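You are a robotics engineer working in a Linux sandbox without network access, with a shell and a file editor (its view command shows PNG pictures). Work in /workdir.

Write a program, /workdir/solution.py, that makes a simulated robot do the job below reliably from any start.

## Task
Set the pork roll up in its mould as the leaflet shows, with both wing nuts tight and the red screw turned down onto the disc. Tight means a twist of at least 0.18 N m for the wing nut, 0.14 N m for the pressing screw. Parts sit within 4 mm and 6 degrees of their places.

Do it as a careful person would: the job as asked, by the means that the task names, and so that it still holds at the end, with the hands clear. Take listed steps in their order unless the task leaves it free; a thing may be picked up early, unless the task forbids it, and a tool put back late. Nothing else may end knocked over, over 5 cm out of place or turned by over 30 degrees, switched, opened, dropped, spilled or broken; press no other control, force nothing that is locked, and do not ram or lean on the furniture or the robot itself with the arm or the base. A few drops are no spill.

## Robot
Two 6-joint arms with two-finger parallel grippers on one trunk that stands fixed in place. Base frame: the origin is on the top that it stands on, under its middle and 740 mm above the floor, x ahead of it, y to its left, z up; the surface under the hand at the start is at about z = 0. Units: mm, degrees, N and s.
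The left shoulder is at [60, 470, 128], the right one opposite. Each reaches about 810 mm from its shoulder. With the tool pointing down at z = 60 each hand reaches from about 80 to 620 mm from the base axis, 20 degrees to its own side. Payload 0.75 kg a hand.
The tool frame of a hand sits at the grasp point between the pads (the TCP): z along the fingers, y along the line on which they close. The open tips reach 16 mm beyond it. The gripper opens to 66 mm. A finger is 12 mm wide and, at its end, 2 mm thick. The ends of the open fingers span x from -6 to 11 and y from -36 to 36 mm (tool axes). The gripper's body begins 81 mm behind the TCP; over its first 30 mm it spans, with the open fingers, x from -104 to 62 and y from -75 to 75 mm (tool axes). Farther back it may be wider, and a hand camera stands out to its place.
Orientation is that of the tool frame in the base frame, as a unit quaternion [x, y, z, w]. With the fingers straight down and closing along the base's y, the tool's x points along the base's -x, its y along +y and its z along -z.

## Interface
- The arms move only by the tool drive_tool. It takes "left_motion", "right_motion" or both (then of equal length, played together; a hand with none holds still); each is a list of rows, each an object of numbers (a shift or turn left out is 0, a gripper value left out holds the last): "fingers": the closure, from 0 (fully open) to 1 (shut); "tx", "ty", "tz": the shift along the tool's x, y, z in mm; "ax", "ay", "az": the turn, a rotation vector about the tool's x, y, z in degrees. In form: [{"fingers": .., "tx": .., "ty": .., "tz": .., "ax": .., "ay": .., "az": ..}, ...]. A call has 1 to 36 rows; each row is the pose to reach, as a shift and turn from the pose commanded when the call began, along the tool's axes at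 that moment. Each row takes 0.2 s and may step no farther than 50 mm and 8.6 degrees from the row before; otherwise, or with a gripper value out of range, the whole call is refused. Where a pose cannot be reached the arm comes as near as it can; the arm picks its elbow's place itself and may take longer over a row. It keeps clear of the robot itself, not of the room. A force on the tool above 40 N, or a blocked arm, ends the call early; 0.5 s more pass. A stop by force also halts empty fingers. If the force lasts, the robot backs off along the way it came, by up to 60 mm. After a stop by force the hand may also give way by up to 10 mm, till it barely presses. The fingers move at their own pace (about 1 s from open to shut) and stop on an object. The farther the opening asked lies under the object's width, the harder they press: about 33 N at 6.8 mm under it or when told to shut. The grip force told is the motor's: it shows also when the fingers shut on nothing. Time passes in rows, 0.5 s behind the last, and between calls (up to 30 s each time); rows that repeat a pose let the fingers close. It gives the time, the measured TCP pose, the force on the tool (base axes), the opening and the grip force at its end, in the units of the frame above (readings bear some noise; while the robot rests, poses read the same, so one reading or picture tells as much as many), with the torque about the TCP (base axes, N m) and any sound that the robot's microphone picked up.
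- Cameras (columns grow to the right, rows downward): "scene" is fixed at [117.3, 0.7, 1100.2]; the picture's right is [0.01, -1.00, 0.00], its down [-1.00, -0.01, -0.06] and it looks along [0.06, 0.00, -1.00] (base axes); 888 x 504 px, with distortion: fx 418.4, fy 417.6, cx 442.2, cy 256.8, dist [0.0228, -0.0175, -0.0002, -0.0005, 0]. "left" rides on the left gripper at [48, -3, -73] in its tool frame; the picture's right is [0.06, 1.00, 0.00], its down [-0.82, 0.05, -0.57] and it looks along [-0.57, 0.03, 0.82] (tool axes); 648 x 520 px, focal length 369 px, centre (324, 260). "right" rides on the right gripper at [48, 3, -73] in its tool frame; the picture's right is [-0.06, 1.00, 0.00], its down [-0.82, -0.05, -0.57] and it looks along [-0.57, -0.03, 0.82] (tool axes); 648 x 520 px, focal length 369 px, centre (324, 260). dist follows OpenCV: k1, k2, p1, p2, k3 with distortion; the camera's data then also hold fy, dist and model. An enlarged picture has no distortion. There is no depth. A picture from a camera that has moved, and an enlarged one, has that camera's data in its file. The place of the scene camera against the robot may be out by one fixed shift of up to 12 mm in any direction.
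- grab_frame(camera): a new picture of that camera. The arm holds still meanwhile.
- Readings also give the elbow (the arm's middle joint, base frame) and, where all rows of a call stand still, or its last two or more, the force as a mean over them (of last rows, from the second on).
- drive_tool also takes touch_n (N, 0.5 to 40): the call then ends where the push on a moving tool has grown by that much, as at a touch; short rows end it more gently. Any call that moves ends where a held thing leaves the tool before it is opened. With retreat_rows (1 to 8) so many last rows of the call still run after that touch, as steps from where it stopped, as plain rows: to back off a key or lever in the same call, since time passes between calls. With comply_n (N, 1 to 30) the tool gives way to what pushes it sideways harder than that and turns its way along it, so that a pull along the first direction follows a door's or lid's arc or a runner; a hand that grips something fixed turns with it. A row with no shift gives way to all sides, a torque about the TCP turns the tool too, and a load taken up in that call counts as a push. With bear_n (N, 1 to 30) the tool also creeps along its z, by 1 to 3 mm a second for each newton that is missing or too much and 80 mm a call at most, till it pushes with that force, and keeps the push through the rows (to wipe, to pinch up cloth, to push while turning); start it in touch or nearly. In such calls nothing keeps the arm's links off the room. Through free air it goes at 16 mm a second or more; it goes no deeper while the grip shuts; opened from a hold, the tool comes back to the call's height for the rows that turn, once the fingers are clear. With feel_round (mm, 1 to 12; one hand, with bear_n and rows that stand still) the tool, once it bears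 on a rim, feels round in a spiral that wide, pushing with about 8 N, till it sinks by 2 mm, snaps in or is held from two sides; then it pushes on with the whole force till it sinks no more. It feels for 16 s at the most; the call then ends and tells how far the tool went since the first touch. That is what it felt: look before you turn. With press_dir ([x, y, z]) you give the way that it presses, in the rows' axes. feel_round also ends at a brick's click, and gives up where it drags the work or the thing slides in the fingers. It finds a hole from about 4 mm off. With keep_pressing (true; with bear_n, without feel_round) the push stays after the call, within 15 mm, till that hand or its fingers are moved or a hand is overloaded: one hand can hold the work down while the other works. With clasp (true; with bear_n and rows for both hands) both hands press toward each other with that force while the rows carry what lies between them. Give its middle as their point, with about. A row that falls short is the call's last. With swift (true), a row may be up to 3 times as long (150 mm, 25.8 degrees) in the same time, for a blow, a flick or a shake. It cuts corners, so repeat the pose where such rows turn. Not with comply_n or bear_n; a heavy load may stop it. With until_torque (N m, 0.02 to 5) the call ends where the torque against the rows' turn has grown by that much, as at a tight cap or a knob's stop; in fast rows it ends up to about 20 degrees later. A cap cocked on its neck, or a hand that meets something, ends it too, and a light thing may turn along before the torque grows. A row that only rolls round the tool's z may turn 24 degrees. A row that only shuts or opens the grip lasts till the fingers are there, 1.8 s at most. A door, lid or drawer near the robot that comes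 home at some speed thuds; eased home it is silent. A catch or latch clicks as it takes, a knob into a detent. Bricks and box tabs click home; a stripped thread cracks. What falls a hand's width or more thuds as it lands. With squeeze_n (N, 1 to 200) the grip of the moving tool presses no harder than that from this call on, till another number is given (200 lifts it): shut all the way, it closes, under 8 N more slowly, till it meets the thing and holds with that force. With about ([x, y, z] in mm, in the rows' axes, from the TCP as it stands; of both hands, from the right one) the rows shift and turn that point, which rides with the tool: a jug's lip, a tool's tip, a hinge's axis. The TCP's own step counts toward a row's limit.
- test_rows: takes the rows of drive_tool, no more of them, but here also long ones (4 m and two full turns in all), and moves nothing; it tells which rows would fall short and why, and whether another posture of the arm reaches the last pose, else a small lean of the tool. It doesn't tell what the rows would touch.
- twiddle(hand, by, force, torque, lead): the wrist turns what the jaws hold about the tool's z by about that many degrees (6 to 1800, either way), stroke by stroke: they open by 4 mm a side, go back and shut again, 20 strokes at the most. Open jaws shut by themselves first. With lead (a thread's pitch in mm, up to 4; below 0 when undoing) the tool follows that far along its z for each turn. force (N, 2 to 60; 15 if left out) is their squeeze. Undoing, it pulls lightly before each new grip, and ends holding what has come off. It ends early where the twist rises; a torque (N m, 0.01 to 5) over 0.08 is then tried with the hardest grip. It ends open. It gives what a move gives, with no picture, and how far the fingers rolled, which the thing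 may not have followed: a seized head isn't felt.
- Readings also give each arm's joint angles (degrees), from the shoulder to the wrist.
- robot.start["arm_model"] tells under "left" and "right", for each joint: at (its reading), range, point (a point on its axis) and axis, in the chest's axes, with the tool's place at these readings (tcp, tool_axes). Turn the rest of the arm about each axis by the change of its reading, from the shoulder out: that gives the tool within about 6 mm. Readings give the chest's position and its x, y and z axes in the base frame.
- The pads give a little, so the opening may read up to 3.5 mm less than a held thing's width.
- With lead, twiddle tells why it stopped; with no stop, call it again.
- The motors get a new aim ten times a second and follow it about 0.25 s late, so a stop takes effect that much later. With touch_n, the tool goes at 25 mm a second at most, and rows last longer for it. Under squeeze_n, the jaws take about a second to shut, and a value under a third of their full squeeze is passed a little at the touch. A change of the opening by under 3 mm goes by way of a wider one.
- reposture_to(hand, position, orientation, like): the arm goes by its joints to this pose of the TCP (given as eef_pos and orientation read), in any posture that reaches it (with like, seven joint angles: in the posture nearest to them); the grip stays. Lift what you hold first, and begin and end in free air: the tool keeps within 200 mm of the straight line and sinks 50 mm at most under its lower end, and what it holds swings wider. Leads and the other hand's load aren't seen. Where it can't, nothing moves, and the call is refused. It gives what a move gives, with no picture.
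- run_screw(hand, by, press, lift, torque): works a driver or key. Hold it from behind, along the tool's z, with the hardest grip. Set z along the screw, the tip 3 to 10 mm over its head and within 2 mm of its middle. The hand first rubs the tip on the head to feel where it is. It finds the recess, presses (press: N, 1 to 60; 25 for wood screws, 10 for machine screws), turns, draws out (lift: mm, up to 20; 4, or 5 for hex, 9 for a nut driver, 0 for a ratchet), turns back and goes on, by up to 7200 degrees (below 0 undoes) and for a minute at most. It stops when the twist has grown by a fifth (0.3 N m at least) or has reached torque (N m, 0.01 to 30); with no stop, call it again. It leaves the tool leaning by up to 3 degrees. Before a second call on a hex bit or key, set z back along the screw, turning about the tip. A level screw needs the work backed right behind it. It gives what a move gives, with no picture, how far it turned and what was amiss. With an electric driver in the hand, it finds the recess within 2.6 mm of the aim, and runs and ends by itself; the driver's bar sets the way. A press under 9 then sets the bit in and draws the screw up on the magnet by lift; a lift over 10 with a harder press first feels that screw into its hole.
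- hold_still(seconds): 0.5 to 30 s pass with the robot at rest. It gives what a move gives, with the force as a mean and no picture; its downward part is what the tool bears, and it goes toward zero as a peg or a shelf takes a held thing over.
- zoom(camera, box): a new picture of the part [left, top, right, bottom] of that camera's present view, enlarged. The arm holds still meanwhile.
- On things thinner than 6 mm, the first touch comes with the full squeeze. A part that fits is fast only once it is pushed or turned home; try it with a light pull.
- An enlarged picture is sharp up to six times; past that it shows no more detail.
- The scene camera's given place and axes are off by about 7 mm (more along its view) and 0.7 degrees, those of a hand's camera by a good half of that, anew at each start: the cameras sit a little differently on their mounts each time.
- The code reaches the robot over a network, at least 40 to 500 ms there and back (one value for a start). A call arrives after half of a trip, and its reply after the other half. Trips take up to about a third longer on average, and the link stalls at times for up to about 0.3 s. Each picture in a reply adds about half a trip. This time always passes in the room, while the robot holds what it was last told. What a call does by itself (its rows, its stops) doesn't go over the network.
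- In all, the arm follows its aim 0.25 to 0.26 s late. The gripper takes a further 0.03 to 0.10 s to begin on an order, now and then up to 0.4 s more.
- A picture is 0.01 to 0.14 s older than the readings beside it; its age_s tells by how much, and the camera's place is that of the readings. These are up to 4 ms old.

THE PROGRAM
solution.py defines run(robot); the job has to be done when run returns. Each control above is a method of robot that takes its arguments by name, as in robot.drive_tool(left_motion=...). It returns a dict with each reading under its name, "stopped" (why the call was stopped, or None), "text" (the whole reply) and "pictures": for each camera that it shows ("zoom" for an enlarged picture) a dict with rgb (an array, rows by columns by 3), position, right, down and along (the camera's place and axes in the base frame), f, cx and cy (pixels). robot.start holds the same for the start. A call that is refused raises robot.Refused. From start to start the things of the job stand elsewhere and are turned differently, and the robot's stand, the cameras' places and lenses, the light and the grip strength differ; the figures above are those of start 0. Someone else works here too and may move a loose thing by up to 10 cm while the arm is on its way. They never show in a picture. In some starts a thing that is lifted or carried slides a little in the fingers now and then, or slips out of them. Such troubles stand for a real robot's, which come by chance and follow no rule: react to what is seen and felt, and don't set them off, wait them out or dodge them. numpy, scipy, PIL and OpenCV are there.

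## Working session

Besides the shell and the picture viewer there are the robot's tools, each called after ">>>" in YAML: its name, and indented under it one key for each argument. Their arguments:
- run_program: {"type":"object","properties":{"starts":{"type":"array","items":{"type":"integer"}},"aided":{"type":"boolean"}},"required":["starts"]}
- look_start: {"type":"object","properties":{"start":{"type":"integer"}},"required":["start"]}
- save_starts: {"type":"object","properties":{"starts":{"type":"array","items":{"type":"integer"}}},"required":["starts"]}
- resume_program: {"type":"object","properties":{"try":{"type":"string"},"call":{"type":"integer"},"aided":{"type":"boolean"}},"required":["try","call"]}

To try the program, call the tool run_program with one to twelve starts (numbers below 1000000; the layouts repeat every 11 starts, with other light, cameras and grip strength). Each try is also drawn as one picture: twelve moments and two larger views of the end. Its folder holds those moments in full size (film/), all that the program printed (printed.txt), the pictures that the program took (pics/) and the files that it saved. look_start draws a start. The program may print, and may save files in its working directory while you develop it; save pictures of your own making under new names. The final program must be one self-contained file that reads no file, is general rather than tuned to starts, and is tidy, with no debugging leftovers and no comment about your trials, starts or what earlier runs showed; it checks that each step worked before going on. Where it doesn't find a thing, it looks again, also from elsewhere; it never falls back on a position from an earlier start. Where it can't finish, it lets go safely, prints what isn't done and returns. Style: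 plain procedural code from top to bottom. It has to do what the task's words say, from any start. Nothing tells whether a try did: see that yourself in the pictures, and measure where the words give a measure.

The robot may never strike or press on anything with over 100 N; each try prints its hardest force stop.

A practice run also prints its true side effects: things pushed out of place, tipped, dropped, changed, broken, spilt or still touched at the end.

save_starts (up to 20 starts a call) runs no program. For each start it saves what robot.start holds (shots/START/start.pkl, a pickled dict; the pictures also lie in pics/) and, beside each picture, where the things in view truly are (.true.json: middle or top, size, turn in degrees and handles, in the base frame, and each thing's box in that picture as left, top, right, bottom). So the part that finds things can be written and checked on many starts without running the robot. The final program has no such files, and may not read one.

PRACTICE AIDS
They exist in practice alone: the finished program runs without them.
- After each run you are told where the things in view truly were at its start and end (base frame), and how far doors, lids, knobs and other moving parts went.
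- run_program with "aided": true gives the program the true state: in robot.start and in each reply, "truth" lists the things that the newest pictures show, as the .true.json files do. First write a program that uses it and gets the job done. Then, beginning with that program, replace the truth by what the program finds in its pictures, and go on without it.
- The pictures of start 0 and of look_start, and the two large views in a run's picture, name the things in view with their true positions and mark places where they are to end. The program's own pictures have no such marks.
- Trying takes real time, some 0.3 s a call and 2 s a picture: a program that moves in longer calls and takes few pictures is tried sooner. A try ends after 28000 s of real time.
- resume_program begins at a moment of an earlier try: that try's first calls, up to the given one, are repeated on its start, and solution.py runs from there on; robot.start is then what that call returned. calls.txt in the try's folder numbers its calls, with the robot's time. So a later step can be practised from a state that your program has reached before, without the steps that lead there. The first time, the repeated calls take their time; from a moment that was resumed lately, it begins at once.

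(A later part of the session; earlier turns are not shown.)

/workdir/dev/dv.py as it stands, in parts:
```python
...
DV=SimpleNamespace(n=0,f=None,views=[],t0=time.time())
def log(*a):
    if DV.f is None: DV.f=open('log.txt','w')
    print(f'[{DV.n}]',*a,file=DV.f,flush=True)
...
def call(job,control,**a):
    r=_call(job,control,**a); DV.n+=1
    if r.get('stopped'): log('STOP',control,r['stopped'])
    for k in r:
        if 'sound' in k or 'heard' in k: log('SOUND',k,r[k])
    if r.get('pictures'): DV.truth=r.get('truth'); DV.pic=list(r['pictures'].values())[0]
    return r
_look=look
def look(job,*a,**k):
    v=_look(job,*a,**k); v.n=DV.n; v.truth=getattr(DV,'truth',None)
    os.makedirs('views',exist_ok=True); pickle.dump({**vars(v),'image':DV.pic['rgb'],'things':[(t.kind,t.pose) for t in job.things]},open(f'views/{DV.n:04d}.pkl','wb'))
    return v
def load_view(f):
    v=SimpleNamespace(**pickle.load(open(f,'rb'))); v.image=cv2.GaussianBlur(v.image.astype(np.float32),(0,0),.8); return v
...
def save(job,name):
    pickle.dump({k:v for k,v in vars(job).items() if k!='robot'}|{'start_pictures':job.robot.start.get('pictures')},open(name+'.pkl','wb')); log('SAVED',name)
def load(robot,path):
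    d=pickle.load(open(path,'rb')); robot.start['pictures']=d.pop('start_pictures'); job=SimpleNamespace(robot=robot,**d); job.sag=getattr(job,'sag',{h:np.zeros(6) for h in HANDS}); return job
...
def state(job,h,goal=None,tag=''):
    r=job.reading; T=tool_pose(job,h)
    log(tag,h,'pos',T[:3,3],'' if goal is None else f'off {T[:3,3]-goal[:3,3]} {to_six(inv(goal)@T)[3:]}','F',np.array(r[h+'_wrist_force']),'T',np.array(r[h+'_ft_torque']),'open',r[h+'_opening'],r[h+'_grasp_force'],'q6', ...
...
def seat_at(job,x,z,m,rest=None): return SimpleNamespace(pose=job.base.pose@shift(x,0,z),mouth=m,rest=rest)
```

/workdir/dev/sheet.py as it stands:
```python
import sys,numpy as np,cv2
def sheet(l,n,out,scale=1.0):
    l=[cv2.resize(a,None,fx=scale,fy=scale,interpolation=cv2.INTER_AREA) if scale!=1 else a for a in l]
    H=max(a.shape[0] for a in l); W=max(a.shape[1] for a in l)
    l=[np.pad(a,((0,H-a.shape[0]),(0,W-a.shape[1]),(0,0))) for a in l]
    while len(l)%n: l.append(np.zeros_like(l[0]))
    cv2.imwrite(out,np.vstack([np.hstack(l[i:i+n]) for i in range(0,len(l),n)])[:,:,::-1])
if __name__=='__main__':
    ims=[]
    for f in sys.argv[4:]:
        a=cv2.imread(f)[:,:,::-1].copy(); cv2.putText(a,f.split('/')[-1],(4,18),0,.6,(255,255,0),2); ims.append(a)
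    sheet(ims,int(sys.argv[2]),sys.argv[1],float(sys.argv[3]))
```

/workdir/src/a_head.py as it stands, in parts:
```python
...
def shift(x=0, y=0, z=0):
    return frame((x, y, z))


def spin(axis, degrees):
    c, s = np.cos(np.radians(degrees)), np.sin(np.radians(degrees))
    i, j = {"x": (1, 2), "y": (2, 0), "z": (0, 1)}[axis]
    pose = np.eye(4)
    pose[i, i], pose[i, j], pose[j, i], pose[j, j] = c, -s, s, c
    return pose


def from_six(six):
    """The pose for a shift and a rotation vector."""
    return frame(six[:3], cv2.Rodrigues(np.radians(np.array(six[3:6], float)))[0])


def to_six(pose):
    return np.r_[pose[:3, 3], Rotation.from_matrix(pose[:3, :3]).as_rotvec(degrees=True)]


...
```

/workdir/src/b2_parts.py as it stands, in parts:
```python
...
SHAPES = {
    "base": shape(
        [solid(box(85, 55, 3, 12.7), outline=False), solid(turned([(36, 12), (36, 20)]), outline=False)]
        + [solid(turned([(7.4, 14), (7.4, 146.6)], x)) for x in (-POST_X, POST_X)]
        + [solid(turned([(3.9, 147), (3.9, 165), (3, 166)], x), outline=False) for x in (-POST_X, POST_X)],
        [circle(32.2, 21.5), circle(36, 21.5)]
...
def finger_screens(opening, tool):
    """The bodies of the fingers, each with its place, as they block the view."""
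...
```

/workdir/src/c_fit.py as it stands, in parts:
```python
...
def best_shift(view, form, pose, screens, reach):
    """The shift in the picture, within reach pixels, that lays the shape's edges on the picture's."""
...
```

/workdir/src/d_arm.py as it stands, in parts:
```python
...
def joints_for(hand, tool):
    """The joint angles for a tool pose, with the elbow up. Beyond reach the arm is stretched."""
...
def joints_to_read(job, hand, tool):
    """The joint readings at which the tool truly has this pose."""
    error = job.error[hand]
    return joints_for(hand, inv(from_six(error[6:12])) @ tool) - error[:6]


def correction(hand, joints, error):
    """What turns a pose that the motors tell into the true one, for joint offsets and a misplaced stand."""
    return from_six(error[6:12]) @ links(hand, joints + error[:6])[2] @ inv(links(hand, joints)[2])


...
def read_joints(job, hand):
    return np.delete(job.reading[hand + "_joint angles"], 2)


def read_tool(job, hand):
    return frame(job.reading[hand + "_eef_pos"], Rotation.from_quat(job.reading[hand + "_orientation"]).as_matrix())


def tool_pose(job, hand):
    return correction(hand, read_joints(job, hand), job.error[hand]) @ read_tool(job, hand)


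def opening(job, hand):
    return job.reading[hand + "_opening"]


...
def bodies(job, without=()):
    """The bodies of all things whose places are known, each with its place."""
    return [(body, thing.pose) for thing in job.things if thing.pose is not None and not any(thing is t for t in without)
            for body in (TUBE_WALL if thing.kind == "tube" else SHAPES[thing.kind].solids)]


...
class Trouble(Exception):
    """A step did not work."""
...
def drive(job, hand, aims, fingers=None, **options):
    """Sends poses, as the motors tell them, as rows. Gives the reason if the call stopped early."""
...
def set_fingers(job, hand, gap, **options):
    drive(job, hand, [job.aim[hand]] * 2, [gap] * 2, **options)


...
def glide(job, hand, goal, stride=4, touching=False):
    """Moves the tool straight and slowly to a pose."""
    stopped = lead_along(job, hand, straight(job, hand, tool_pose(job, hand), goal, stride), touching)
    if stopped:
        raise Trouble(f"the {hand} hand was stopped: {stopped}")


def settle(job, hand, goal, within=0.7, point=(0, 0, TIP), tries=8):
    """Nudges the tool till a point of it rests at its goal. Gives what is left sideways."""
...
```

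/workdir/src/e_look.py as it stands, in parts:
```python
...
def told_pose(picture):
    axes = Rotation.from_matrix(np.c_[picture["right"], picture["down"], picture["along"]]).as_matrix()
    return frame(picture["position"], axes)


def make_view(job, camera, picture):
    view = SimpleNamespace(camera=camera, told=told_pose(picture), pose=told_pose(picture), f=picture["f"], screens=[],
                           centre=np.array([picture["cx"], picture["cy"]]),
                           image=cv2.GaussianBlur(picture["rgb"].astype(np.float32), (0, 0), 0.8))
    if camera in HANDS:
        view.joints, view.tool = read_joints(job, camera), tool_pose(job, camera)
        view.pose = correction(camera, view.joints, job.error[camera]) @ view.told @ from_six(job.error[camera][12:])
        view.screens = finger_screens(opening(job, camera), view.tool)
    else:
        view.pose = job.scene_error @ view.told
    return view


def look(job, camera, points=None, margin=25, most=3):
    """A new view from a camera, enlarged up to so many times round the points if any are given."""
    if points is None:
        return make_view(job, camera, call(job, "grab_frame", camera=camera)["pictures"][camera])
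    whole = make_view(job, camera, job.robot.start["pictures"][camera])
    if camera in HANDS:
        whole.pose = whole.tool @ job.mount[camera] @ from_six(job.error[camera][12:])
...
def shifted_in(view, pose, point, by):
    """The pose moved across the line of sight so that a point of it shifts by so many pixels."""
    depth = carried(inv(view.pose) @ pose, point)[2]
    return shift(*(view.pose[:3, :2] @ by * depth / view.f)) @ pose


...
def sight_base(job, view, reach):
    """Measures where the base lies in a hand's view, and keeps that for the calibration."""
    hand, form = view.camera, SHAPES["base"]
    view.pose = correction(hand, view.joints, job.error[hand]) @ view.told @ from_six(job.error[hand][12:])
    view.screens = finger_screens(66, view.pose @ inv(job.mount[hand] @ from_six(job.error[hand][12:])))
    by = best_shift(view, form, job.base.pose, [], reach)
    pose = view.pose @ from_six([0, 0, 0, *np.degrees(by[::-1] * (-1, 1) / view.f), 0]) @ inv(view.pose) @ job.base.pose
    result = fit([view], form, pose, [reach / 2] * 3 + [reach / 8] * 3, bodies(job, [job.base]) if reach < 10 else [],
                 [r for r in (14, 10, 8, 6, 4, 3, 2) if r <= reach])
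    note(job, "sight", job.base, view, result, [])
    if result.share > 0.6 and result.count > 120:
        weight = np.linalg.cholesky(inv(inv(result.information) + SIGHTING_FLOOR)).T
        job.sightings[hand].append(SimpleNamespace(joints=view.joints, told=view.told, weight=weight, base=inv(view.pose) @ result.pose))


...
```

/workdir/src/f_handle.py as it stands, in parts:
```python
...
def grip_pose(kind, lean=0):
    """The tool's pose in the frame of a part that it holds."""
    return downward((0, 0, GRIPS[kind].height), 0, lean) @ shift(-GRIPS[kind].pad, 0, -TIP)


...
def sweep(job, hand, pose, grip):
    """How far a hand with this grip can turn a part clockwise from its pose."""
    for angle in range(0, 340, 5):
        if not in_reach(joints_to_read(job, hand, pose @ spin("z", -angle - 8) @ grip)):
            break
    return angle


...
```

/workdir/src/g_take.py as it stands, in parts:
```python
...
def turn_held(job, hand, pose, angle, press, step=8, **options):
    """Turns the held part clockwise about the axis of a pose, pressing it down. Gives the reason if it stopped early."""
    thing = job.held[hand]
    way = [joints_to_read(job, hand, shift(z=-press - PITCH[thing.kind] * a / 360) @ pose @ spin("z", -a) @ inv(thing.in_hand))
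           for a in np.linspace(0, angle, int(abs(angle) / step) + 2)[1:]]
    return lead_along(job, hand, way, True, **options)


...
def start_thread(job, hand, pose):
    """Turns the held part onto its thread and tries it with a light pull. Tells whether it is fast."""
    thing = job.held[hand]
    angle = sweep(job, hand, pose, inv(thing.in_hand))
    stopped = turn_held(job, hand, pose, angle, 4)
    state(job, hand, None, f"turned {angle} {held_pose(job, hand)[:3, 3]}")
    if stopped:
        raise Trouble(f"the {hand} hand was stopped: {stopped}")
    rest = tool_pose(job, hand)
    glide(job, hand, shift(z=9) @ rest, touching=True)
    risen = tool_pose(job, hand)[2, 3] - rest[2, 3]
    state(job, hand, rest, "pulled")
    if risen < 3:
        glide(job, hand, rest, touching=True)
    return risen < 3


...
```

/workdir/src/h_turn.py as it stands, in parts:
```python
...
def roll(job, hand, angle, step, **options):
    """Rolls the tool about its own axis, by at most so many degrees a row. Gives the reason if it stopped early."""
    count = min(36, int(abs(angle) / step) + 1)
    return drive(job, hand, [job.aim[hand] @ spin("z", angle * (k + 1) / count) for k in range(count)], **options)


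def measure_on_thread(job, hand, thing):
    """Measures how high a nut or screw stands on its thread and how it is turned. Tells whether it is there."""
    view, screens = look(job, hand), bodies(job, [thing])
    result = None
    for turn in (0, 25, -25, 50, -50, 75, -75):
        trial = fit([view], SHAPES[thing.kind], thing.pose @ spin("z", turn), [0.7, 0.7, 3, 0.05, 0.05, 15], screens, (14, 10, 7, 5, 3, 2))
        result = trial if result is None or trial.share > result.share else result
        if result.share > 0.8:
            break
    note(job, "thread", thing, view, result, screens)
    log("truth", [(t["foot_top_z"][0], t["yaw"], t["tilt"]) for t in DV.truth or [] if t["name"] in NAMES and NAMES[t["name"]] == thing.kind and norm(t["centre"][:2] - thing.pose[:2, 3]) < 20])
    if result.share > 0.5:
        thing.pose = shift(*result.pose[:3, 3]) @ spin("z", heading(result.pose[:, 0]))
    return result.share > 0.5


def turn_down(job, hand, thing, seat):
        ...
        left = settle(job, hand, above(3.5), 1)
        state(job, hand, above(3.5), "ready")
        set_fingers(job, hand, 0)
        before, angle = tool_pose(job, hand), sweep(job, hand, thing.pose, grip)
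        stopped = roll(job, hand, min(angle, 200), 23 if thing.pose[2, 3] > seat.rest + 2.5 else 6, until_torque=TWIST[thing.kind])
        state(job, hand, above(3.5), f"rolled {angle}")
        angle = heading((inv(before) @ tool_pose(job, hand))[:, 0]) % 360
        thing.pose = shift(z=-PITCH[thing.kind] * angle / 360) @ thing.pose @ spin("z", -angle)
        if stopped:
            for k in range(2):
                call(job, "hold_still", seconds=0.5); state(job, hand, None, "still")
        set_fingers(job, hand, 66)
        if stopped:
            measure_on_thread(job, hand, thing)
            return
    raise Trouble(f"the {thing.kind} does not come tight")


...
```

```bash
cd /workdir; for s in 4 2; do echo == $s; grep -B1 -A5 STOP runs/020_start$s/log.txt | grep -v '^--' | cut -c1-200; done
```

```text
== 4
[272] ready right pos [ 237.95 -114.68  178.79] off [-0.39  0.46 -0.51] [-0.11 -0.27  0.16] F [2.8 6.9 3. ] T [-0.14  0.08  0.04] open 66.3 0.0 q6 -13.2
[274] STOP drive_tool stopped in row 12 (right hand): the torque grew by the amount asked; the commanded pose is now the measured one
[274] rolled 180 right pos [ 237.95 -115.89  178.68] off [-0.38 -0.75 -0.62] [ 0.01  0.   63.79] F [-1.8 -0.8 -0.2] T [ 0.15 -0.06  0.03] open 16.2 20.8 q6 50.5
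[275] still right pos [ 237.93 -115.92  178.68]  F [0.  0.1 0.4] T [ 0.12 -0.01  0.01] open 16.2 21.2 q6 50.4
[276] still right pos [ 237.93 -115.92  178.68]  F [-0.1  0.2  0. ] T [0.05 0.04 0.03] open 16.2 21.1 q6 50.4
[278] thread nut view 278 share 0.89 73 moved [-0.04 -0.21  0.87 -0.   -0.   29.46] at [ 238.24 -115.64  156.55] tilt 0.00
[278] truth [(157.0, 39.0, 0)]
[395] ready right pos [239.84  -4.09 179.59] off [-0.69 -0.74  0.29] [-0.06  0.35 -0.04] F [ 0.5  2.1 -4.5] T [ 0.16 -0.15 -0.02] open 65.9 0.1 q6 -17.1
[397] STOP drive_tool stopped in row 29 (right hand): the held thing left the tool; the commanded pose is now the measured one
[397] rolled 185 right pos [240.15  -6.   187.02] off [-0.38 -2.65  7.72] [ -0.33  -0.29 165.85] F [-2.2 -6.1 -3.4] T [ 0.16  0.   -0.01] open 0.0 15.0 q6 148.6
[398] still right pos [240.25  -6.01 187.12]  F [-2.  -7.2 -2.1] T [0.17 0.01 0.  ] open 0.0 14.8 q6 148.6
[399] still right pos [240.25  -5.91 187.22]  F [-3.  -6.6 -2.8] T [ 0.16  0.   -0.03] open 0.0 15.3 q6 148.6
[401] thread nut view 401 share 0.92 72 moved [-0.58  0.04 -0.01 -0.   -0.   46.26] at [240.47  -3.06 155.46] tilt 0.00
[401] truth [(157.0, 142.0, 0)]
[496] ready right pos [236.78 -59.71 218.4 ] off [-0.17 -0.66  0.1 ] [-0.33 -0.01 -0.14] F [1.6 6.  0.3] T [-0.17 -0.02 -0.04] open 65.5 0.1 q6 -15.6
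[498] STOP drive_tool stopped in row 6 (right hand): the torque grew by the amount asked; the commanded pose is now the measured one
[498] rolled 180 right pos [237.51 -58.59 218.52] off [0.55 0.47 0.22] [-0.35 -0.17 27.93] F [-1.4 -0.6  0.2] T [ 0.13 -0.07 -0.11] open 14.1 21.4 q6 12.3
[499] still right pos [237.49 -58.58 218.52]  F [-0.3 -2.  -0.8] T [ 0.17 -0.08 -0.12] open 14.1 20.9 q6 12.3
[500] still right pos [237.47 -58.62 218.52]  F [-0.2 -1.8 -0.5] T [ 0.12 -0.01 -0.15] open 14.1 20.6 q6 12.2
[502] thread screw view 502 share 1.00 77 moved [-0.25  0.24  0.14 -0.   -0.    0.23] at [236.61 -59.1  141.78] tilt 0.00
[502] truth [(142.0, 51.0, 0)]
== 2
[269] ready right pos [237.34 -15.95 179.03] off [ 0.14 -0.62 -0.27] [ 0.13  0.18 -0.01] F [0.3 1.4 2.1] T [ 0.21 -0.05  0.01] open 65.6 0.1 q6 -14.0
[271] STOP drive_tool stopped in row 16 (right hand): the torque grew by the amount asked; the commanded pose is now the measured one
[271] rolled 180 right pos [235.15 -16.17 175.56] off [-2.04 -0.85 -3.74] [ 0.62  0.82 84.64] F [-0.8  0.1  2.5] T [ 0.25  0.04 -0.04] open 15.8 32.4 q6 70.9
[272] still right pos [235.15 -16.17 175.56]  F [0.3 2.2 0.2] T [ 0.03  0.15 -0.06] open 16.0 33.4 q6 70.7
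[273] still right pos [235.15 -16.17 175.56]  F [0.4 2.7 1.4] T [ 0.    0.13 -0.03] open 16.0 33.2 q6 70.7
[275] thread nut view 275 share 0.87 92 moved [-0.09 -0.05  0.11 -0.   -0.   26.66] at [237.07 -15.67 156.95] tilt 0.00
[275] truth [(157.0, 25.0, 0)]
[408] ready left pos [237.46  96.89 179.61] off [ 0.17 -0.81  0.31] [ 0.25 -0.21  0.01] F [-1.3  3.3 -0.4] T [ 0.14  0.11 -0.03] open 66.0 0.1 q6 17.5
[410] STOP drive_tool stopped in row 13 (left hand): the torque grew by the amount asked; the commanded pose is now the measured one
[410] rolled 185 left pos [236.    95.57 179.62] off [-1.29 -2.13  0.32] [-0.19 -0.19 70.04] F [0.1 1.  1. ] T [ 0.01  0.07 -0.1 ] open 15.5 33.5 q6 -52.3
[411] still left pos [236.    95.57 179.62]  F [-1.4  0.4 -0.1] T [-0.01  0.07 -0.03] open 15.5 33.1 q6 -52.1
[412] still left pos [236.    95.57 179.62]  F [ 0.6 -0.1  1. ] T [-0.02  0.02 -0.02] open 15.5 33.0 q6 -52.1
[414] thread nut view 414 share 0.91 81 moved [ 0.29  0.14 -0.05  0.    0.   24.98] at [237.08  97.6  156.42] tilt 0.00
[414] truth [(157.0, -92.0, 0)]
[524] ready left pos [237.84  41.6  218.01] off [ 0.43 -0.63 -0.29] [-0.22 -0.13  0.03] F [  4.3 -10.9   2.7] T [ 0.19 -0.03 -0.03] open 66.1 0.0 q6 15.7
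[526] STOP drive_tool stopped in row 3 (left hand): the torque grew by the amount asked; the commanded pose is now the measured one
[526] rolled 180 left pos [238.44  42.32 217.2 ] off [ 1.02  0.09 -1.1 ] [-0.07  0.02  6.08] F [-1.1  3.2 -0.3] T [-0.24  0.   -0.28] open 14.0 33.4 q6 9.5
[527] still left pos [238.44  42.32 217.2 ]  F [-0.3  2.3 -0.1] T [-0.24  0.07 -0.25] open 14.0 33.0 q6 9.6
[528] still left pos [238.44  42.32 217.2 ]  F [ 0.3  2.  -0.4] T [-0.21  0.02 -0.3 ] open 14.0 33.5 q6 9.6
[530] thread screw view 530 share 1.00 86 moved [ 0.12 -0.13 -0.01  0.    0.    0.11] at [237.37  42.05 141.86] tilt 0.00
[530] truth [(142.0, 122.0, 0)]
```

```bash
cd /workdir; tail -7 runs/020_start0/log.txt | cut -c1-200; echo; tail -30 runs/020_start1/log.txt | cut -c1-200
```

```text
[307] way left 18 60 4 3
[309] in hand (kept 0.11) nut view 309 share 0.19 74 moved [-0.38 -0.58 -0.04 -0.01  0.11  0.04] at [238.42  92.85 175.6 ] tilt 0.46
[309] base check 1.00 42 [ 0.05 -0.71  0.16]
[311] settled 0.3 left pos [242.14  94.75 188.62] off [-0.26  0.37  1.34] [0.11 0.36 0.01] F [-0.7  0.1  2.8] T [0.16 0.14 0.  ] open 16.9 32.9 q6 168.6
[312] lowered left pos [242.14  94.61 183.41] off [-0.27  0.23  0.13] [0.07 0.11 0.04] F [-0.7 -0.8 13.4] T [0.23 0.26 0.  ] open 16.9 33.2 q6 168.6
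[313] STOP drive_tool stopped in row 7 (left hand): the force on the tool passed its limit at 40 N (the readings are from after the stop); the commanded pose is now the measured one
[313] turned 335 [238.52  94.18 163.77] left pos [239.69  93.2  182.05]  F [ 0.3 -1.2  0.5] T [-0.17  0.15 -0.04] open 16.9 33.0 q6 132.0

[299] in hand (kept 0.93) nut view 299 share 0.97 71 moved [-0.27  0.16  0.06 -0.23 -0.79 -0.09] at [ 242.62 -141.25   23.4 ] tilt 1.02
[299] way right 18 60 5 4
[302] in hand (kept 0.29) nut view 302 share 0.86 74 moved [-0.02  0.87  0.21 -0.19 -0.31 -0.05] at [111.08 -89.06  19.02] tilt 1.25
[302] base check 1.00 30 [-0.93  1.05  0.74]
[310] settled 1.6 right pos [111.75 -90.91  21.31] off [ 0.94 -1.02 -0.58] [ 0.4   0.5  -0.38] F [ 0.7  0.3 -5.1] T [ 0.21  0.03 -0.06] open 16.7 32.9 q6 3.4
[311] lowered right pos [111.76 -88.47  18.62] off [ 0.95  1.42 -0.27] [-0.06 -0.57  0.31] F [ 0.4  1.3 10. ] T [-0.27  0.01  0.07] open 16.7 33.1 q6 3.8
[313] plan nut left 18 lean 0 None
[313] way right 18 60 4 3
[315] way left 18 60 4 3
[317] measure nut view 317 share 0.85 74 moved [ -1.64   1.59  -0.13  -0.     0.   -15.2 ] at [111.59 -88.36  -0.13] tilt 0.00
[320] measure nut view 320 share 0.95 80 moved [ 0.02  0.23 -0.12  0.   -0.   -0.1 ] at [111.81 -88.43  -0.25] tilt 0.00
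[325] shut left pos [111.2  -89.6   18.38] off [-0.52 -0.87 -0.17] [ 0.16 -0.34 -0.29] F [  2.5 -15.8   0.5] T [ 0.22  0.08 -0.02] open 16.7 32.8 q6 -21.5
[326] in hand (kept 0.09) nut view 326 share 0.92 84 moved [-0.29  1.11 -0.23  0.2  -0.35  0.01] at [112.78 -89.03  -0.01] tilt 0.41
[328] in hand (kept 0.91) nut view 328 share 0.92 83 moved [-0.42  0.    0.52  0.15 -0.4  -0.04] at [112.49 -89.37  23.66] tilt 0.65
[328] way left 18 60 5 4
[331] in hand (kept 0.12) nut view 331 share 0.20 81 moved [ 0.   -0.73  0.34  0.02 -0.39  0.23] at [244.41  93.1  175.34] tilt 1.13
[331] base check 1.00 26 [-0.47 -0.33 -0.08]
[333] settled 0.5 left pos [243.71  98.22 187.63] off [0.4  0.34 0.25] [-0.04  0.14 -0.16] F [ 0.4 -0.7  2. ] T [0.23 0.05 0.01] open 16.7 33.2 q6 167.3
[334] lowered left pos [242.93  98.32 184.58] off [-0.39  0.45  1.19] [0.19 0.26 0.13] F [ 0.2 -0.9 13.6] T [0.24 0.22 0.01] open 16.7 32.8 q6 167.2
[336] turned 335 [241.15  94.93 163.4 ] left pos [241.59  96.87 181.76]  F [-0.7  1.6  3.1] T [-0.24  0.06  0.05] open 16.7 33.4 q6 -167.4
[337] pulled left pos [239.7   99.23 182.25] off [-1.88  2.36  0.48] [ 0.21 -0.95 -0.04] F [ -2.9   2.6 -22.6] T [-0.29 -0.07  0.07] open 16.7 33.5 q6 -167.3
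[339] SAVED on_nut
[340] opened left pos [239.59  99.51 182.42] off [-2.42  2.81 -1.38] [-0.32  0.23 -0.3 ] F [ 1.1 -2.9 -0.9] T [-0.21 -0.07  0.01] open 65.8 0.1 q6 -167.3
[342] thread nut view 342 share 0.53 88 moved [-1.57  0.52 -3.63 -0.   -0.   15.65] at [241.6   98.02 161.37] tilt 0.00
[342] truth [(164.0, -47.0, 0)]
[343] ready left pos [241.33  97.95 181.57] off [-0.52  0.1   1.41] [ 0.23 -0.08  0.21] F [-3.2  4.2 -0.7] T [ 0.11  0.16 -0.04] open 65.8 0.1 q6 27.8
[345] rolled 195 left pos [242.42 101.28 180.07] off [ 0.58  3.43 -0.09] [  -1.32   -0.94 -165.79] F [-6.  12.3 -1.2] T [-0.07 -0.07  0.03] open 15.7 32.6 q6 -166.3
[347] opened left pos [243.64  97.74 181.6 ] off [ 2.23 -0.51 -0.7 ] [0.1  0.07 0.12] F [-3.   3.4 -3.7] T [-0.14 -0.17 -0.03] open 65.7 0.0 q6 -166.7
[349] thread nut view 349 share 0.20 98 moved [  0.3    0.28   1.31  -0.     0.   -42.3 ] at [242.01  97.98 162.  ] tilt 0.00
[349] truth [(163.0, 111.0, 0)]
```

```bash
cd /workdir; ls runs/020_start0/fits | tail -4; python3 dev/sheet.py v/a.png 3 0.7 runs/020_start0/fits/030[79]_nut.png runs/020_start1/fits/0{328,331,342,349}_nut.png; grep SAVED runs/020_start4/log.txt
```

```text
0299_nut.png
0305_nut.png
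0307_nut.png
0309_nut.png
[42] SAVED cal
[72] SAVED tube
[94] SAVED roll
[118] SAVED disc
[147] SAVED crossbar
[182] SAVED on_nut
[280] SAVED nut56
[303] SAVED on_nut
[402] SAVED nut-56
[430] SAVED on_screw
[504] SAVED screw
```

View /workdir/v/a.png

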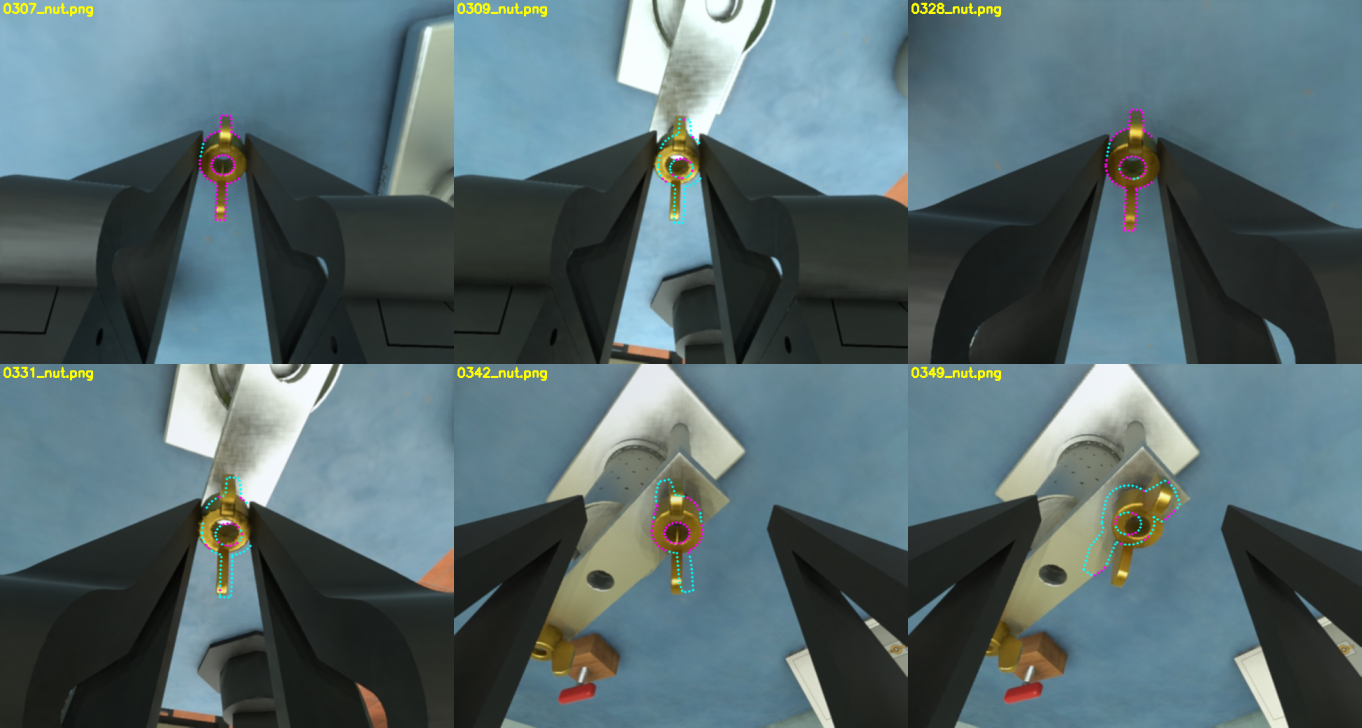

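```bash
cd /workdir/dev; cat > t19.py <<'E'
from dv import *
for s,ns in ((0,(305,307,309)),(1,(326,328,331,342,349))):
    for n in ns:
        v=load_view(f'/workdir/runs/020_start{s}/views/{n:04d}.pkl'); print(s,n,to_six(inv(v.tool)@v.pose),v.f)
v=load_view('/workdir/runs/020_start1/views/0349.pkl')
P=[p for k,p in v.things if k=='nut' and p[1,3]>50][0]
ims=[]
for turn in (0,25,-25):
  for by in (0,1):
    p=P@spin('z',turn)
    if by: p=shifted_in(v,p,(0,0,12),best_shift(v,SHAPES['nut'],p,[],30))
    r=fit([v],SHAPES['nut'],p,[0.7,0.7,3,.05,.05,15],[],(14,10,7,5,3,2) if not by else (5,3,2)); print(turn,by,r.share,to_six(inv(P)@r.pose))
E
python3 t19.py
```

```text
0 305 [ 50.65   0.12 -79.33 -27.65 -26.5   83.39] 368.8
0 307 [ 51.     0.11 -79.3  -27.75 -26.52  83.4 ] 368.8
0 309 [ 52.05  -2.27 -79.01 -27.85 -26.61  83.34] 368.8
1 326 [ 46.71  -0.58 -66.94 -28.14 -26.46  83.78] 368.8
1 328 [ 46.34  -0.53 -66.63 -28.1  -26.44  83.76] 368.8
1 331 [ 47.62  -2.66 -66.66 -28.02 -26.41  83.8 ] 368.8
1 342 [ 45.54  -1.32 -67.08 -28.14 -26.43  83.68] 368.8
1 349 [ 45.59  -1.45 -66.97 -28.01 -26.49  83.73] 368.8
0 0 0.14285714285714285 [ 0.   -0.24 -0.32  0.   -0.    0.05]
0 1 0.4891304347826087 [ 1.58  3.61  1.3   0.   -0.    6.07]
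25 0 0.07526881720430108 [ 0.02 -0.23 -1.03  0.   -0.   32.75]
25 1 0.5054945054945055 [ 1.62  3.6   1.14  0.   -0.   22.72]
-25 0 0.2 [  0.2   -0.41  -0.14   0.     0.   -36.67]
-25 1 0.8817204301075269 [  1.54   3.58   1.5   -0.    -0.   -20.61]
```

```bash
cd /workdir/dev; cat > t20.py <<'E'
from dv import *
for s in (0,2):
  for h in HANDS:
    M0=None; rows=[]
    for f in sorted(glob.glob(f'/workdir/runs/020_start{s}/views/*.pkl')):
        v=SimpleNamespace(**pickle.load(open(f,'rb')))
        if v.camera!=h or v.n<45: continue
        M=inv(v.tool)@v.pose
        if M0 is None: M0=M
        rows.append((v.n,*v.joints[[0,1,5]],*(M[:3,3]-M0[:3,3]),*to_six(inv(M0)@M)[3:]))
    print(s,h); print(np.array(rows)[::max(1,len(rows)//11)].round(2))
E
python3 t20.py; ls ../runs/020_start0/pics | tail -3; cat ../runs/020_start0/pics/$(ls ../runs/020_start0/pics | grep json | tail -1) | head -c 900
```

```text
0 left
[[ 46.    48.3   22.2    2.9    0.     0.     0.     0.    -0.    -0.  ]
 [ 51.    51.4   33.3   -9.2    0.75   0.01   0.75   0.     0.07   0.05]
 [ 62.    51.4   33.1   -9.     0.47   0.16   0.56  -0.02  -0.03   0.02]
 [ 73.    68.1   16.4    7.2    0.52  -0.02   0.41  -0.05   0.07   0.03]
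 [ 79.    57.5  -34.8   -2.9    0.15   0.46   0.48   0.03  -0.02   0.02]
 [ 85.    57.3  -35.2   -2.9    0.82   0.06   0.22  -0.08   0.01   0.06]
 [ 97.    67.8   23.1    6.7    0.4    0.33   0.41  -0.    -0.01   0.04]
 [102.    43.    -6.4   -2.4    0.78  -0.57   0.66  -0.07   0.13   0.07]
 [108.    43.5   -6.6   -2.1    0.45  -0.27  -0.15  -0.01   0.14   0.01]
 [119.    67.9   23.9    6.8    0.74   0.24   0.41  -0.09   0.01  -0.05]
 [299.    83.    13.7  -21.3    1.72   0.82   0.37   0.02  -0.05   0.02]
 [307.    82.9   14.   -22.5    1.7    0.7    0.35  -0.02  -0.03  -0.  ]]
0 right
[[ 123.     52.9    25.    -42.9     0.      0.      0.      0.      0.     -0.  ]
 [ 132.     53.1    28.8   -43.4    -0.07    0.32   -0.03    0.17   -0.02    0.1 ]
 [ 136.     69.4    34.9   -18.3     0.09    0.14    0.23    0.04    0.01    0.01]
 [ 152.     66.6   -11.9   -33.7    -0.15    0.26    0.22    0.07    0.04   -0.02]
 [ 159.     66.4    -3.4   -33.3    -0.17    0.16    0.02    0.07    0.03    0.11]
 [ 163.     68.2    27.1  -169.7    -0.29   -0.69   -0.3     0.23    0.03    0.  ]
 [ 186.     68.3    26.6   -14.3     0.12   -0.02    0.03    0.09    0.14   -0.15]
 [ 207.     67.9    27.1   -14.5     0.12    0.3    -0.07   -0.02    0.05   -0.12]
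 [ 223.     68.2    27.1   -15.1     0.28   -0.02   -0.07    0.07    0.16   -0.08]
 [ 238.     68.2    27.3   -16.5     0.29    0.05    0.22    0.01    0.09    0.01]
 [ 253.     68.1    26.7   -13.     -0.04    0.12   -0.16    0.14    0.15   -0.06]
 [ 269.     67.8    26.8    49.3     0.48    0.19    0.14    0.08    0.      0.01]
 [ 276.     58.8     8.7    -8.3     0.27    0.22   -0.01    0.12    0.07    0.03]
 [ 282.     59.2     8.9    -8.2     0.46    0.08   -0.1    -0.02    0.08   -0.03]]
2 left
[[ 45.    47.7    6.3    3.1    0.     0.     0.     0.     0.    -0.  ]
 [ 62.    66.9   22.8    7.7   -0.24   0.22  -0.28  -0.11  -0.04  -0.05]
 [ 82.    45.   -27.6    0.5   -0.23   0.44  -0.32  -0.04  -0.11  -0.11]
 [ 96.    30.8  -12.8    1.     0.4    0.12  -0.08  -0.06  -0.02  -0.08]
 [106.    66.9   22.1    7.8   -0.33   0.32  -0.2   -0.04  -0.08  -0.03]
 [315.    84.2   49.3   -4.7   -1.17   0.21  -0.08  -0.12  -0.1   -0.09]
 [340.    63.8   10.9   16.4   -0.36   0.3   -0.26   0.01  -0.07  -0.07]
 [370.    63.9   10.9   13.6   -0.25  -0.17  -0.86  -0.04   0.07  -0.13]
 [398.    63.8   10.8   16.3   -0.38   0.55  -0.38  -0.03  -0.02  -0.05]
 [452.    66.7   21.6   63.5    0.42  -0.04  -0.34  -0.09   0.02  -0.11]
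 [480.    66.6   21.9   15.8   -0.12   0.36  -0.24  -0.08  -0.01  -0.2 ]
 [511.    66.8   21.6   13.4   -0.23   0.19  -0.39  -0.03   0.07  -0.33]]
2 right
[[124.    65.4   -6.5  -15.7    0.     0.     0.    -0.     0.     0.  ]
 [136.    65.    -3.4  -16.8    0.34  -0.13   0.06  -0.03  -0.02  -0.1 ]
 [155.    44.8   -9.9  -45.6    0.06  -0.52   0.88  -0.     0.17  -0.1 ]
 [168.    31.2   -4.9  -59.7    0.12  -0.35  -0.05   0.08   0.02  -0.11]
 [182.    68.2   25.   -15.6    0.22  -0.33   0.02  -0.03   0.04  -0.28]
 [207.    68.2   26.5  -15.3    0.22  -0.25   0.15   0.06   0.17  -0.2 ]
 [235.    68.1   26.1  -16.3   -0.1   -0.4    0.36   0.01   0.18  -0.15]
 [259.    68.    26.4  -13.2    0.13  -0.1    0.11   0.02  -0.03  -0.14]
 [279.    62.1   15.5  116.6    0.88  -0.03   0.35   0.05   0.07  -0.07]
 [288.    62.3   18.6  117.5    1.     0.31   0.16   0.01  -0.    -0.06]
 [422.    49.6   19.9  147.4    0.9    0.09  -0.03   0.04  -0.06  -0.2 ]
 [431.    60.1   32.8  -69.7    0.45  -0.63   0.22   0.04   0.1   -0.08]]
348_left.png
350_left.json
350_left.png
{"position": [258.3, 47.1, 265.3], "right": [-0.9538, -0.2962, -0.0501], "down": [-0.2664, 0.7568, 0.5969], "along": [-0.1389, 0.5828, -0.8007], "f": 368.8, "cx": 324.0, "cy": 260.0, "age_s": 0.026}
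```

```bash
cd /workdir/dev; cat > t20.py <<'E'
from dv import *
for s in (0,1,2,4):
  job=load(SimpleNamespace(start={}),f'/workdir/runs/020_start{s}/cal.pkl')
  for h in HANDS:
    D=[]
    for f in sorted(glob.glob(f'/workdir/runs/020_start{s}/views/*.pkl')):
        v=SimpleNamespace(**pickle.load(open(f,'rb')))
        if v.camera!=h or v.n<45: continue
        D.append((inv(correction(h,v.joints,job.error[h]))@v.tool,v.told,v.joints,v.n))
    def res(p): return np.array([to_six(inv(from_six(p[:6])@T@job.mount[h]@from_six(p[6:]))@C) for T,C,_,_ in D])
    w=np.array([1,1,1,3,3,3])
    for name,mask in (('mount only',np.r_[np.zeros(6),np.ones(6)]),('+shift',np.r_[1,1,1,0,0,0,np.ones(6)]),('+turn',np.ones(12))):
        p=least_squares(lambda p:np.r_[(res(p*mask)*w).ravel(),p*.05],np.zeros(12)).x*mask
        print(s,h,name,len(D),p[:6],res(p).std(0))
E
python3 t20.py; python3 - <<'E'
import json,glob
for f in sorted(glob.glob('/workdir/runs/020_start0/pics/01*.json'))[:4]: print(f[-16:],open(f).read())
E
```

```text
0 left mount only 24 [0. 0. 0. 0. 0. 0.] [0.51 0.53 0.33 0.05 0.06 0.04]
0 left +shift 24 [ 1.29 -0.67  0.08  0.   -0.    0.  ] [0.19 0.23 0.19 0.05 0.06 0.04]
0 left +turn 24 [ 1.35 -0.54 -0.1   0.03 -0.02  0.  ] [0.2  0.24 0.19 0.05 0.06 0.04]
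0 right mount only 28 [0. 0. 0. 0. 0. 0.] [0.25 0.22 0.17 0.07 0.06 0.06]
0 right +shift 28 [-0.49  0.05  0.24  0.   -0.   -0.  ] [0.2  0.17 0.16 0.07 0.06 0.06]
0 right +turn 28 [-0.41  0.25 -0.03  0.03 -0.02 -0.01] [0.2  0.16 0.16 0.07 0.06 0.07]
1 left mount only 25 [0. 0. 0. 0. 0. 0.] [0.62 0.42 0.32 0.05 0.05 0.04]
1 left +shift 25 [ 1.1  -0.51  0.41 -0.    0.    0.  ] [0.13 0.19 0.17 0.05 0.05 0.04]
1 left +turn 25 [ 1.14 -0.55  0.94 -0.01  0.    0.01] [0.13 0.19 0.17 0.05 0.05 0.04]
1 right mount only 28 [0. 0. 0. 0. 0. 0.] [0.33 0.2  0.17 0.07 0.06 0.11]
1 right +shift 28 [-0.38  0.03  0.    0.   -0.    0.  ] [0.15 0.18 0.18 0.07 0.06 0.11]
1 right +turn 28 [-0.31  0.04 -0.2  -0.04 -0.01 -0.03] [0.15 0.18 0.19 0.05 0.06 0.11]
2 left mount only 47 [0. 0. 0. 0. 0. 0.] [0.38 0.36 0.26 0.05 0.07 0.09]
2 left +shift 47 [-0.62 -0.93  0.49  0.    0.    0.  ] [0.2  0.2  0.16 0.05 0.07 0.09]
2 left +turn 47 [-0.74 -0.9  -0.5  -0.    0.01 -0.03] [0.2  0.2  0.15 0.05 0.07 0.09]
2 right mount only 34 [0. 0. 0. 0. 0. 0.] [0.22 0.36 0.32 0.04 0.07 0.07]
2 right +shift 34 [ 0.1   0.44 -0.15  0.   -0.   -0.  ] [0.14 0.24 0.2  0.04 0.07 0.07]
2 right +turn 34 [-0.01  0.37 -0.    0.    0.03  0.02] [0.15 0.24 0.19 0.04 0.07 0.07]
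4 left mount only 18 [0. 0. 0. 0. 0. 0.] [0.54 0.39 0.23 0.05 0.04 0.05]
4 left +shift 18 [ 0.97 -0.32  0.13 -0.    0.   -0.  ] [0.15 0.11 0.13 0.05 0.04 0.05]
4 left +turn 18 [ 1.06 -0.26  0.03  0.01 -0.03 -0.  ] [0.14 0.11 0.13 0.05 0.04 0.05]
4 right mount only 57 [0. 0. 0. 0. 0. 0.] [0.25 0.19 0.2  0.05 0.06 0.06]
4 right +shift 57 [-0.39 -0.09  0.3   0.    0.   -0.  ] [0.16 0.15 0.17 0.05 0.06 0.06]
4 right +turn 57 [-0.29 -0.02 -0.24 -0.   -0.01 -0.02] [0.16 0.15 0.18 0.05 0.06 0.06]
s/011_right.json {"position": [118.4, -332.5, 288.0], "right": [-0.9296, 0.3676, 0.0284], "down": [0.2286, 0.5142, 0.8265], "along": [0.2893, 0.7749, -0.5621], "f": 368.8, "cx": 324.0, "cy": 260.0, "age_s": 0.013}
cs/014_zoom.json {"position": [340.7, -246.4, 294.8], "right": [-0.9521, -0.2481, 0.1788], "down": [-0.0533, 0.7103, 0.7019], "along": [-0.3011, 0.6587, -0.6895], "f": 660.3, "cx": 358.0, "cy": 141.9, "age_s": 0.023}
cs/016_zoom.json {"position": [335.6, -95.9, 319.7], "right": [-0.8379, -0.5458, -0.0043], "down": [-0.4443, 0.6776, 0.5862], "along": [-0.317, 0.493, -0.8102], "f": 555.8, "cx": 302.9, "cy": 274.3, "age_s": 0.018}
cs/019_zoom.json {"position": [103.3, -160.1, 260.1], "right": [-0.7821, 0.5807, 0.226], "down": [0.4608, 0.2947, 0.8371], "along": [0.4196, 0.7589, -0.498], "f": 554.3, "cx": 414.9, "cy": 354.7, "age_s": 0.039}
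```

```bash
cd /workdir; python3 - <<'E'
s=open('src/e_look.py').read()
old=s[s.index('def make_view('):s.index('def look(')]
new='''def make_view(job, camera, picture):
    """A picture with its camera's true pose. A hand's camera is placed by the same readings as its tool."""
    view = SimpleNamespace(camera=camera, pose=job.scene_error @ told_pose(picture), f=picture["f"], screens=[],
                           centre=np.array([picture["cx"], picture["cy"]]),
                           image=cv2.GaussianBlur(picture["rgb"].astype(np.float32), (0, 0), 0.8))
    if camera in HANDS:
        view.joints, view.told = read_joints(job, camera), read_tool(job, camera) @ job.mount[camera]
        place_view(job, view, opening(job, camera))
    return view


def place_view(job, view, gap):
    error = job.error[view.camera]
    told = correction(view.camera, view.joints, error) @ view.told
    view.tool, view.pose = told @ inv(job.mount[view.camera]), told @ from_six(error[12:])
    view.screens = finger_screens(gap, view.tool)


'''
s=s.replace(old,new)
s=s.replace('''    if camera in HANDS:
        whole.pose = whole.tool @ job.mount[camera] @ from_six(job.error[camera][12:])
''','')
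s=s.replace('''    view.pose = correction(hand, view.joints, job.error[hand]) @ view.told @ from_six(job.error[hand][12:])
    view.screens = finger_screens(66, view.pose @ inv(job.mount[hand] @ from_six(job.error[hand][12:])))
''','''    place_view(job, view, 66)
''')
open('src/e_look.py','w').write(s)
s=open('src/g_take.py').read()
s=s.replace('''    if stopped:
        raise Trouble(f"the {hand} hand was stopped: {stopped}")
    rest = tool_pose(job, hand)
    glide(job, hand, shift(z=9) @ rest, touching=True)''','''    rest = tool_pose(job, hand)
    glide(job, hand, shift(z=5) @ rest, touching=True)''').replace("risen < 3","risen < 2.2").replace("    stopped = turn_held(job, hand, pose, angle, 4)","    turn_held(job, hand, pose, angle, 3)")
open('src/g_take.py','w').write(s)
s=open('src/h_turn.py').read()
s=s.replace('''        trial = fit([view], SHAPES[thing.kind], thing.pose @ spin("z", turn), [0.7, 0.7, 3, 0.05, 0.05, 15], screens, (14, 10, 7, 5, 3, 2))
''','''        pose = thing.pose @ spin("z", turn)
        pose = shifted_in(view, pose, (0, 0, GRIPS[thing.kind].top), best_shift(view, form, pose, screens, 20))
        trial = fit([view], form, pose, [1.5, 1.5, 1.5, 0.05, 0.05, 15], screens, (8, 6, 4, 3, 2))
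''').replace("view, screens = look(job, hand), bodies(job, [thing])","view, screens, form = look(job, hand), bodies(job, [thing]), SHAPES[thing.kind]")
open('src/h_turn.py','w').write(s)
E
cp solution.py dev/whole.py
cat > solution.py <<'E'
import sys; sys.path.insert(0,'/workdir/dev')
from dv import *
import dv
def nut_truth(job,h,th):
    call(job,'grab_frame',camera=h)
    return [(t['name'][-4:],t['foot_top_z'][0],t['yaw']) for t in DV.truth if (t['name']=='wing nut' and norm(t['centre'][:2]-th.pose[:2,3])<20) or t['name']=='mould crossbar']
def run(robot):
    job=load(robot,'/workdir/runs/020_start4/on_nut.pkl'); h='right'
    th=max([t for t in job.things if t.kind=='nut'],key=lambda t:t.pose[1,3]); seat=seat_at(job,-56,165,1,157)
    grip=grip_pose('nut')
    above = lambda least: shift(z=max(0, seat.rest + least - th.pose[2, 3])) @ th.pose @ grip
    for stroke in range(16):
        rise = above(6.5)[2, 3] - tool_pose(job, h)[2, 3]
        if rise > 1.5: settle(job, h, shift(z=rise) @ tool_pose(job, h), 2)
        th.pose = max((th.pose @ spin("z", turn) for turn in TWO_WAYS), key=lambda pose: sweep(job, h, pose, grip))
        roll(job,h,-SIDE[h] * (joints_to_read(job, h, th.pose @ grip) - joints_for(h, job.aim[h]))[5],23)
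        measure_on_thread(job,h,th)
        z=[t['foot_top_z'][0] for t in DV.truth if t['name']=='wing nut' and norm(t['centre'][:2]-th.pose[:2,3])<20][0]
        settle(job,h,above(3.5),1)
        if z<=157: break
        set_fingers(job,h,0); roll(job,h,180,23,until_torque=.15); state(job,h,above(3.5),'rolled'); th.pose=shift(z=-.6)@th.pose@spin('z',180); set_fingers(job,h,66)
    save(job,'low')
    set_fingers(job,h,0)
    for k in range(24):
        a=job.aim[h]@spin('z',8); drive(job,h,[a]*4); r=job.reading
        log(k,'q6',read_joints(job,h)[5],'cmd %.1f'%joints_for(h,job.aim[h])[5],'z',r[h+'_eef_pos'][2],'Tz',r[h+'_ft_torque'][2],'open',r[h+'_opening'],nut_truth(job,h,th))
        if abs(r[h+'_ft_torque'][2])>.3 or read_joints(job,h)[5]>160 or r[h+'_opening']<10: break
    set_fingers(job,h,66); log(nut_truth(job,h,th)); save(job,'end')
E
```

```text
(no output)
```

>>> resume_program:
  try: "020_start4"
  call: 303
  aided: true

```text
start 4: the program crashed; ended at 749 s after 119 calls; force stops 0; side effects: none; picture: runs/021_start4/film.png
truly, at the start (base frame, mm): mould tube middle [348.0, 158.0, 55.0], turned -122.0 degrees; wrapped pork roll middle [145.0, 249.0, 50.0], turned -92.0 degrees; pressing disc middle [139.0, 352.0, 13.0], turned -75.0 degrees; mould crossbar middle [131.0, -204.0, 5.0], turned -70.0 degrees; wing nut middle [339.0, -206.0, 12.0], turned -81.0 degrees; wing nut middle [200.0, -354.0, 12.0], turned -83.0 degrees; pressing screw middle [314.0, -455.0, 44.0], turned -117.0 degrees; mould base middle [240.0, -60.0, 83.0], turned -90.0 degrees; screw block middle [314.0, -455.0, 18.0], turned -117.0 degrees; leaflet middle [698.0, -21.0, 133.0], turned -85.0 degrees
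truly, at the end (base frame, mm): mould tube middle [228.0, -18.0, 70.0], turned -168.0 degrees; wrapped pork roll middle [228.0, -19.0, 65.0], turned -123.0 degrees; pressing disc middle [228.0, -18.0, 128.0], turned 30.0 degrees; mould crossbar middle [228.0, -18.0, 152.0], turned -122.0 degrees; wing nut middle [257.0, 30.0, 175.0], turned 142.0 degrees; wing nut middle [199.0, -66.0, 169.0], turned 3.0 degrees; pressing screw middle [314.0, -455.0, 44.0], turned -117.0 degrees; mould base middle [228.0, -18.0, 83.0], turned -121.0 degrees; peppercorn tin middle [755.0, 490.0, 43.0], turned -112.0 degrees
Traceback (most recent call last):
  File "solution.py", line 18, in run
    z=[t['foot_top_z'][0] for t in DV.truth if t['name']=='wing nut' and norm(t['centre'][:2]-th.pose[:2,3])<20][0]
      ~~~~~~~~~~~~~~~~~~~~~~~~~~~~~~~~~~~~~~~~~~~~~~~~~~~~~~~~~~~~~~~~~~~~~~~~~~~~~~~~~~~~~~~~~~~~~~~~~~~~~~~~~~^^^
IndexError: list index out of range
```

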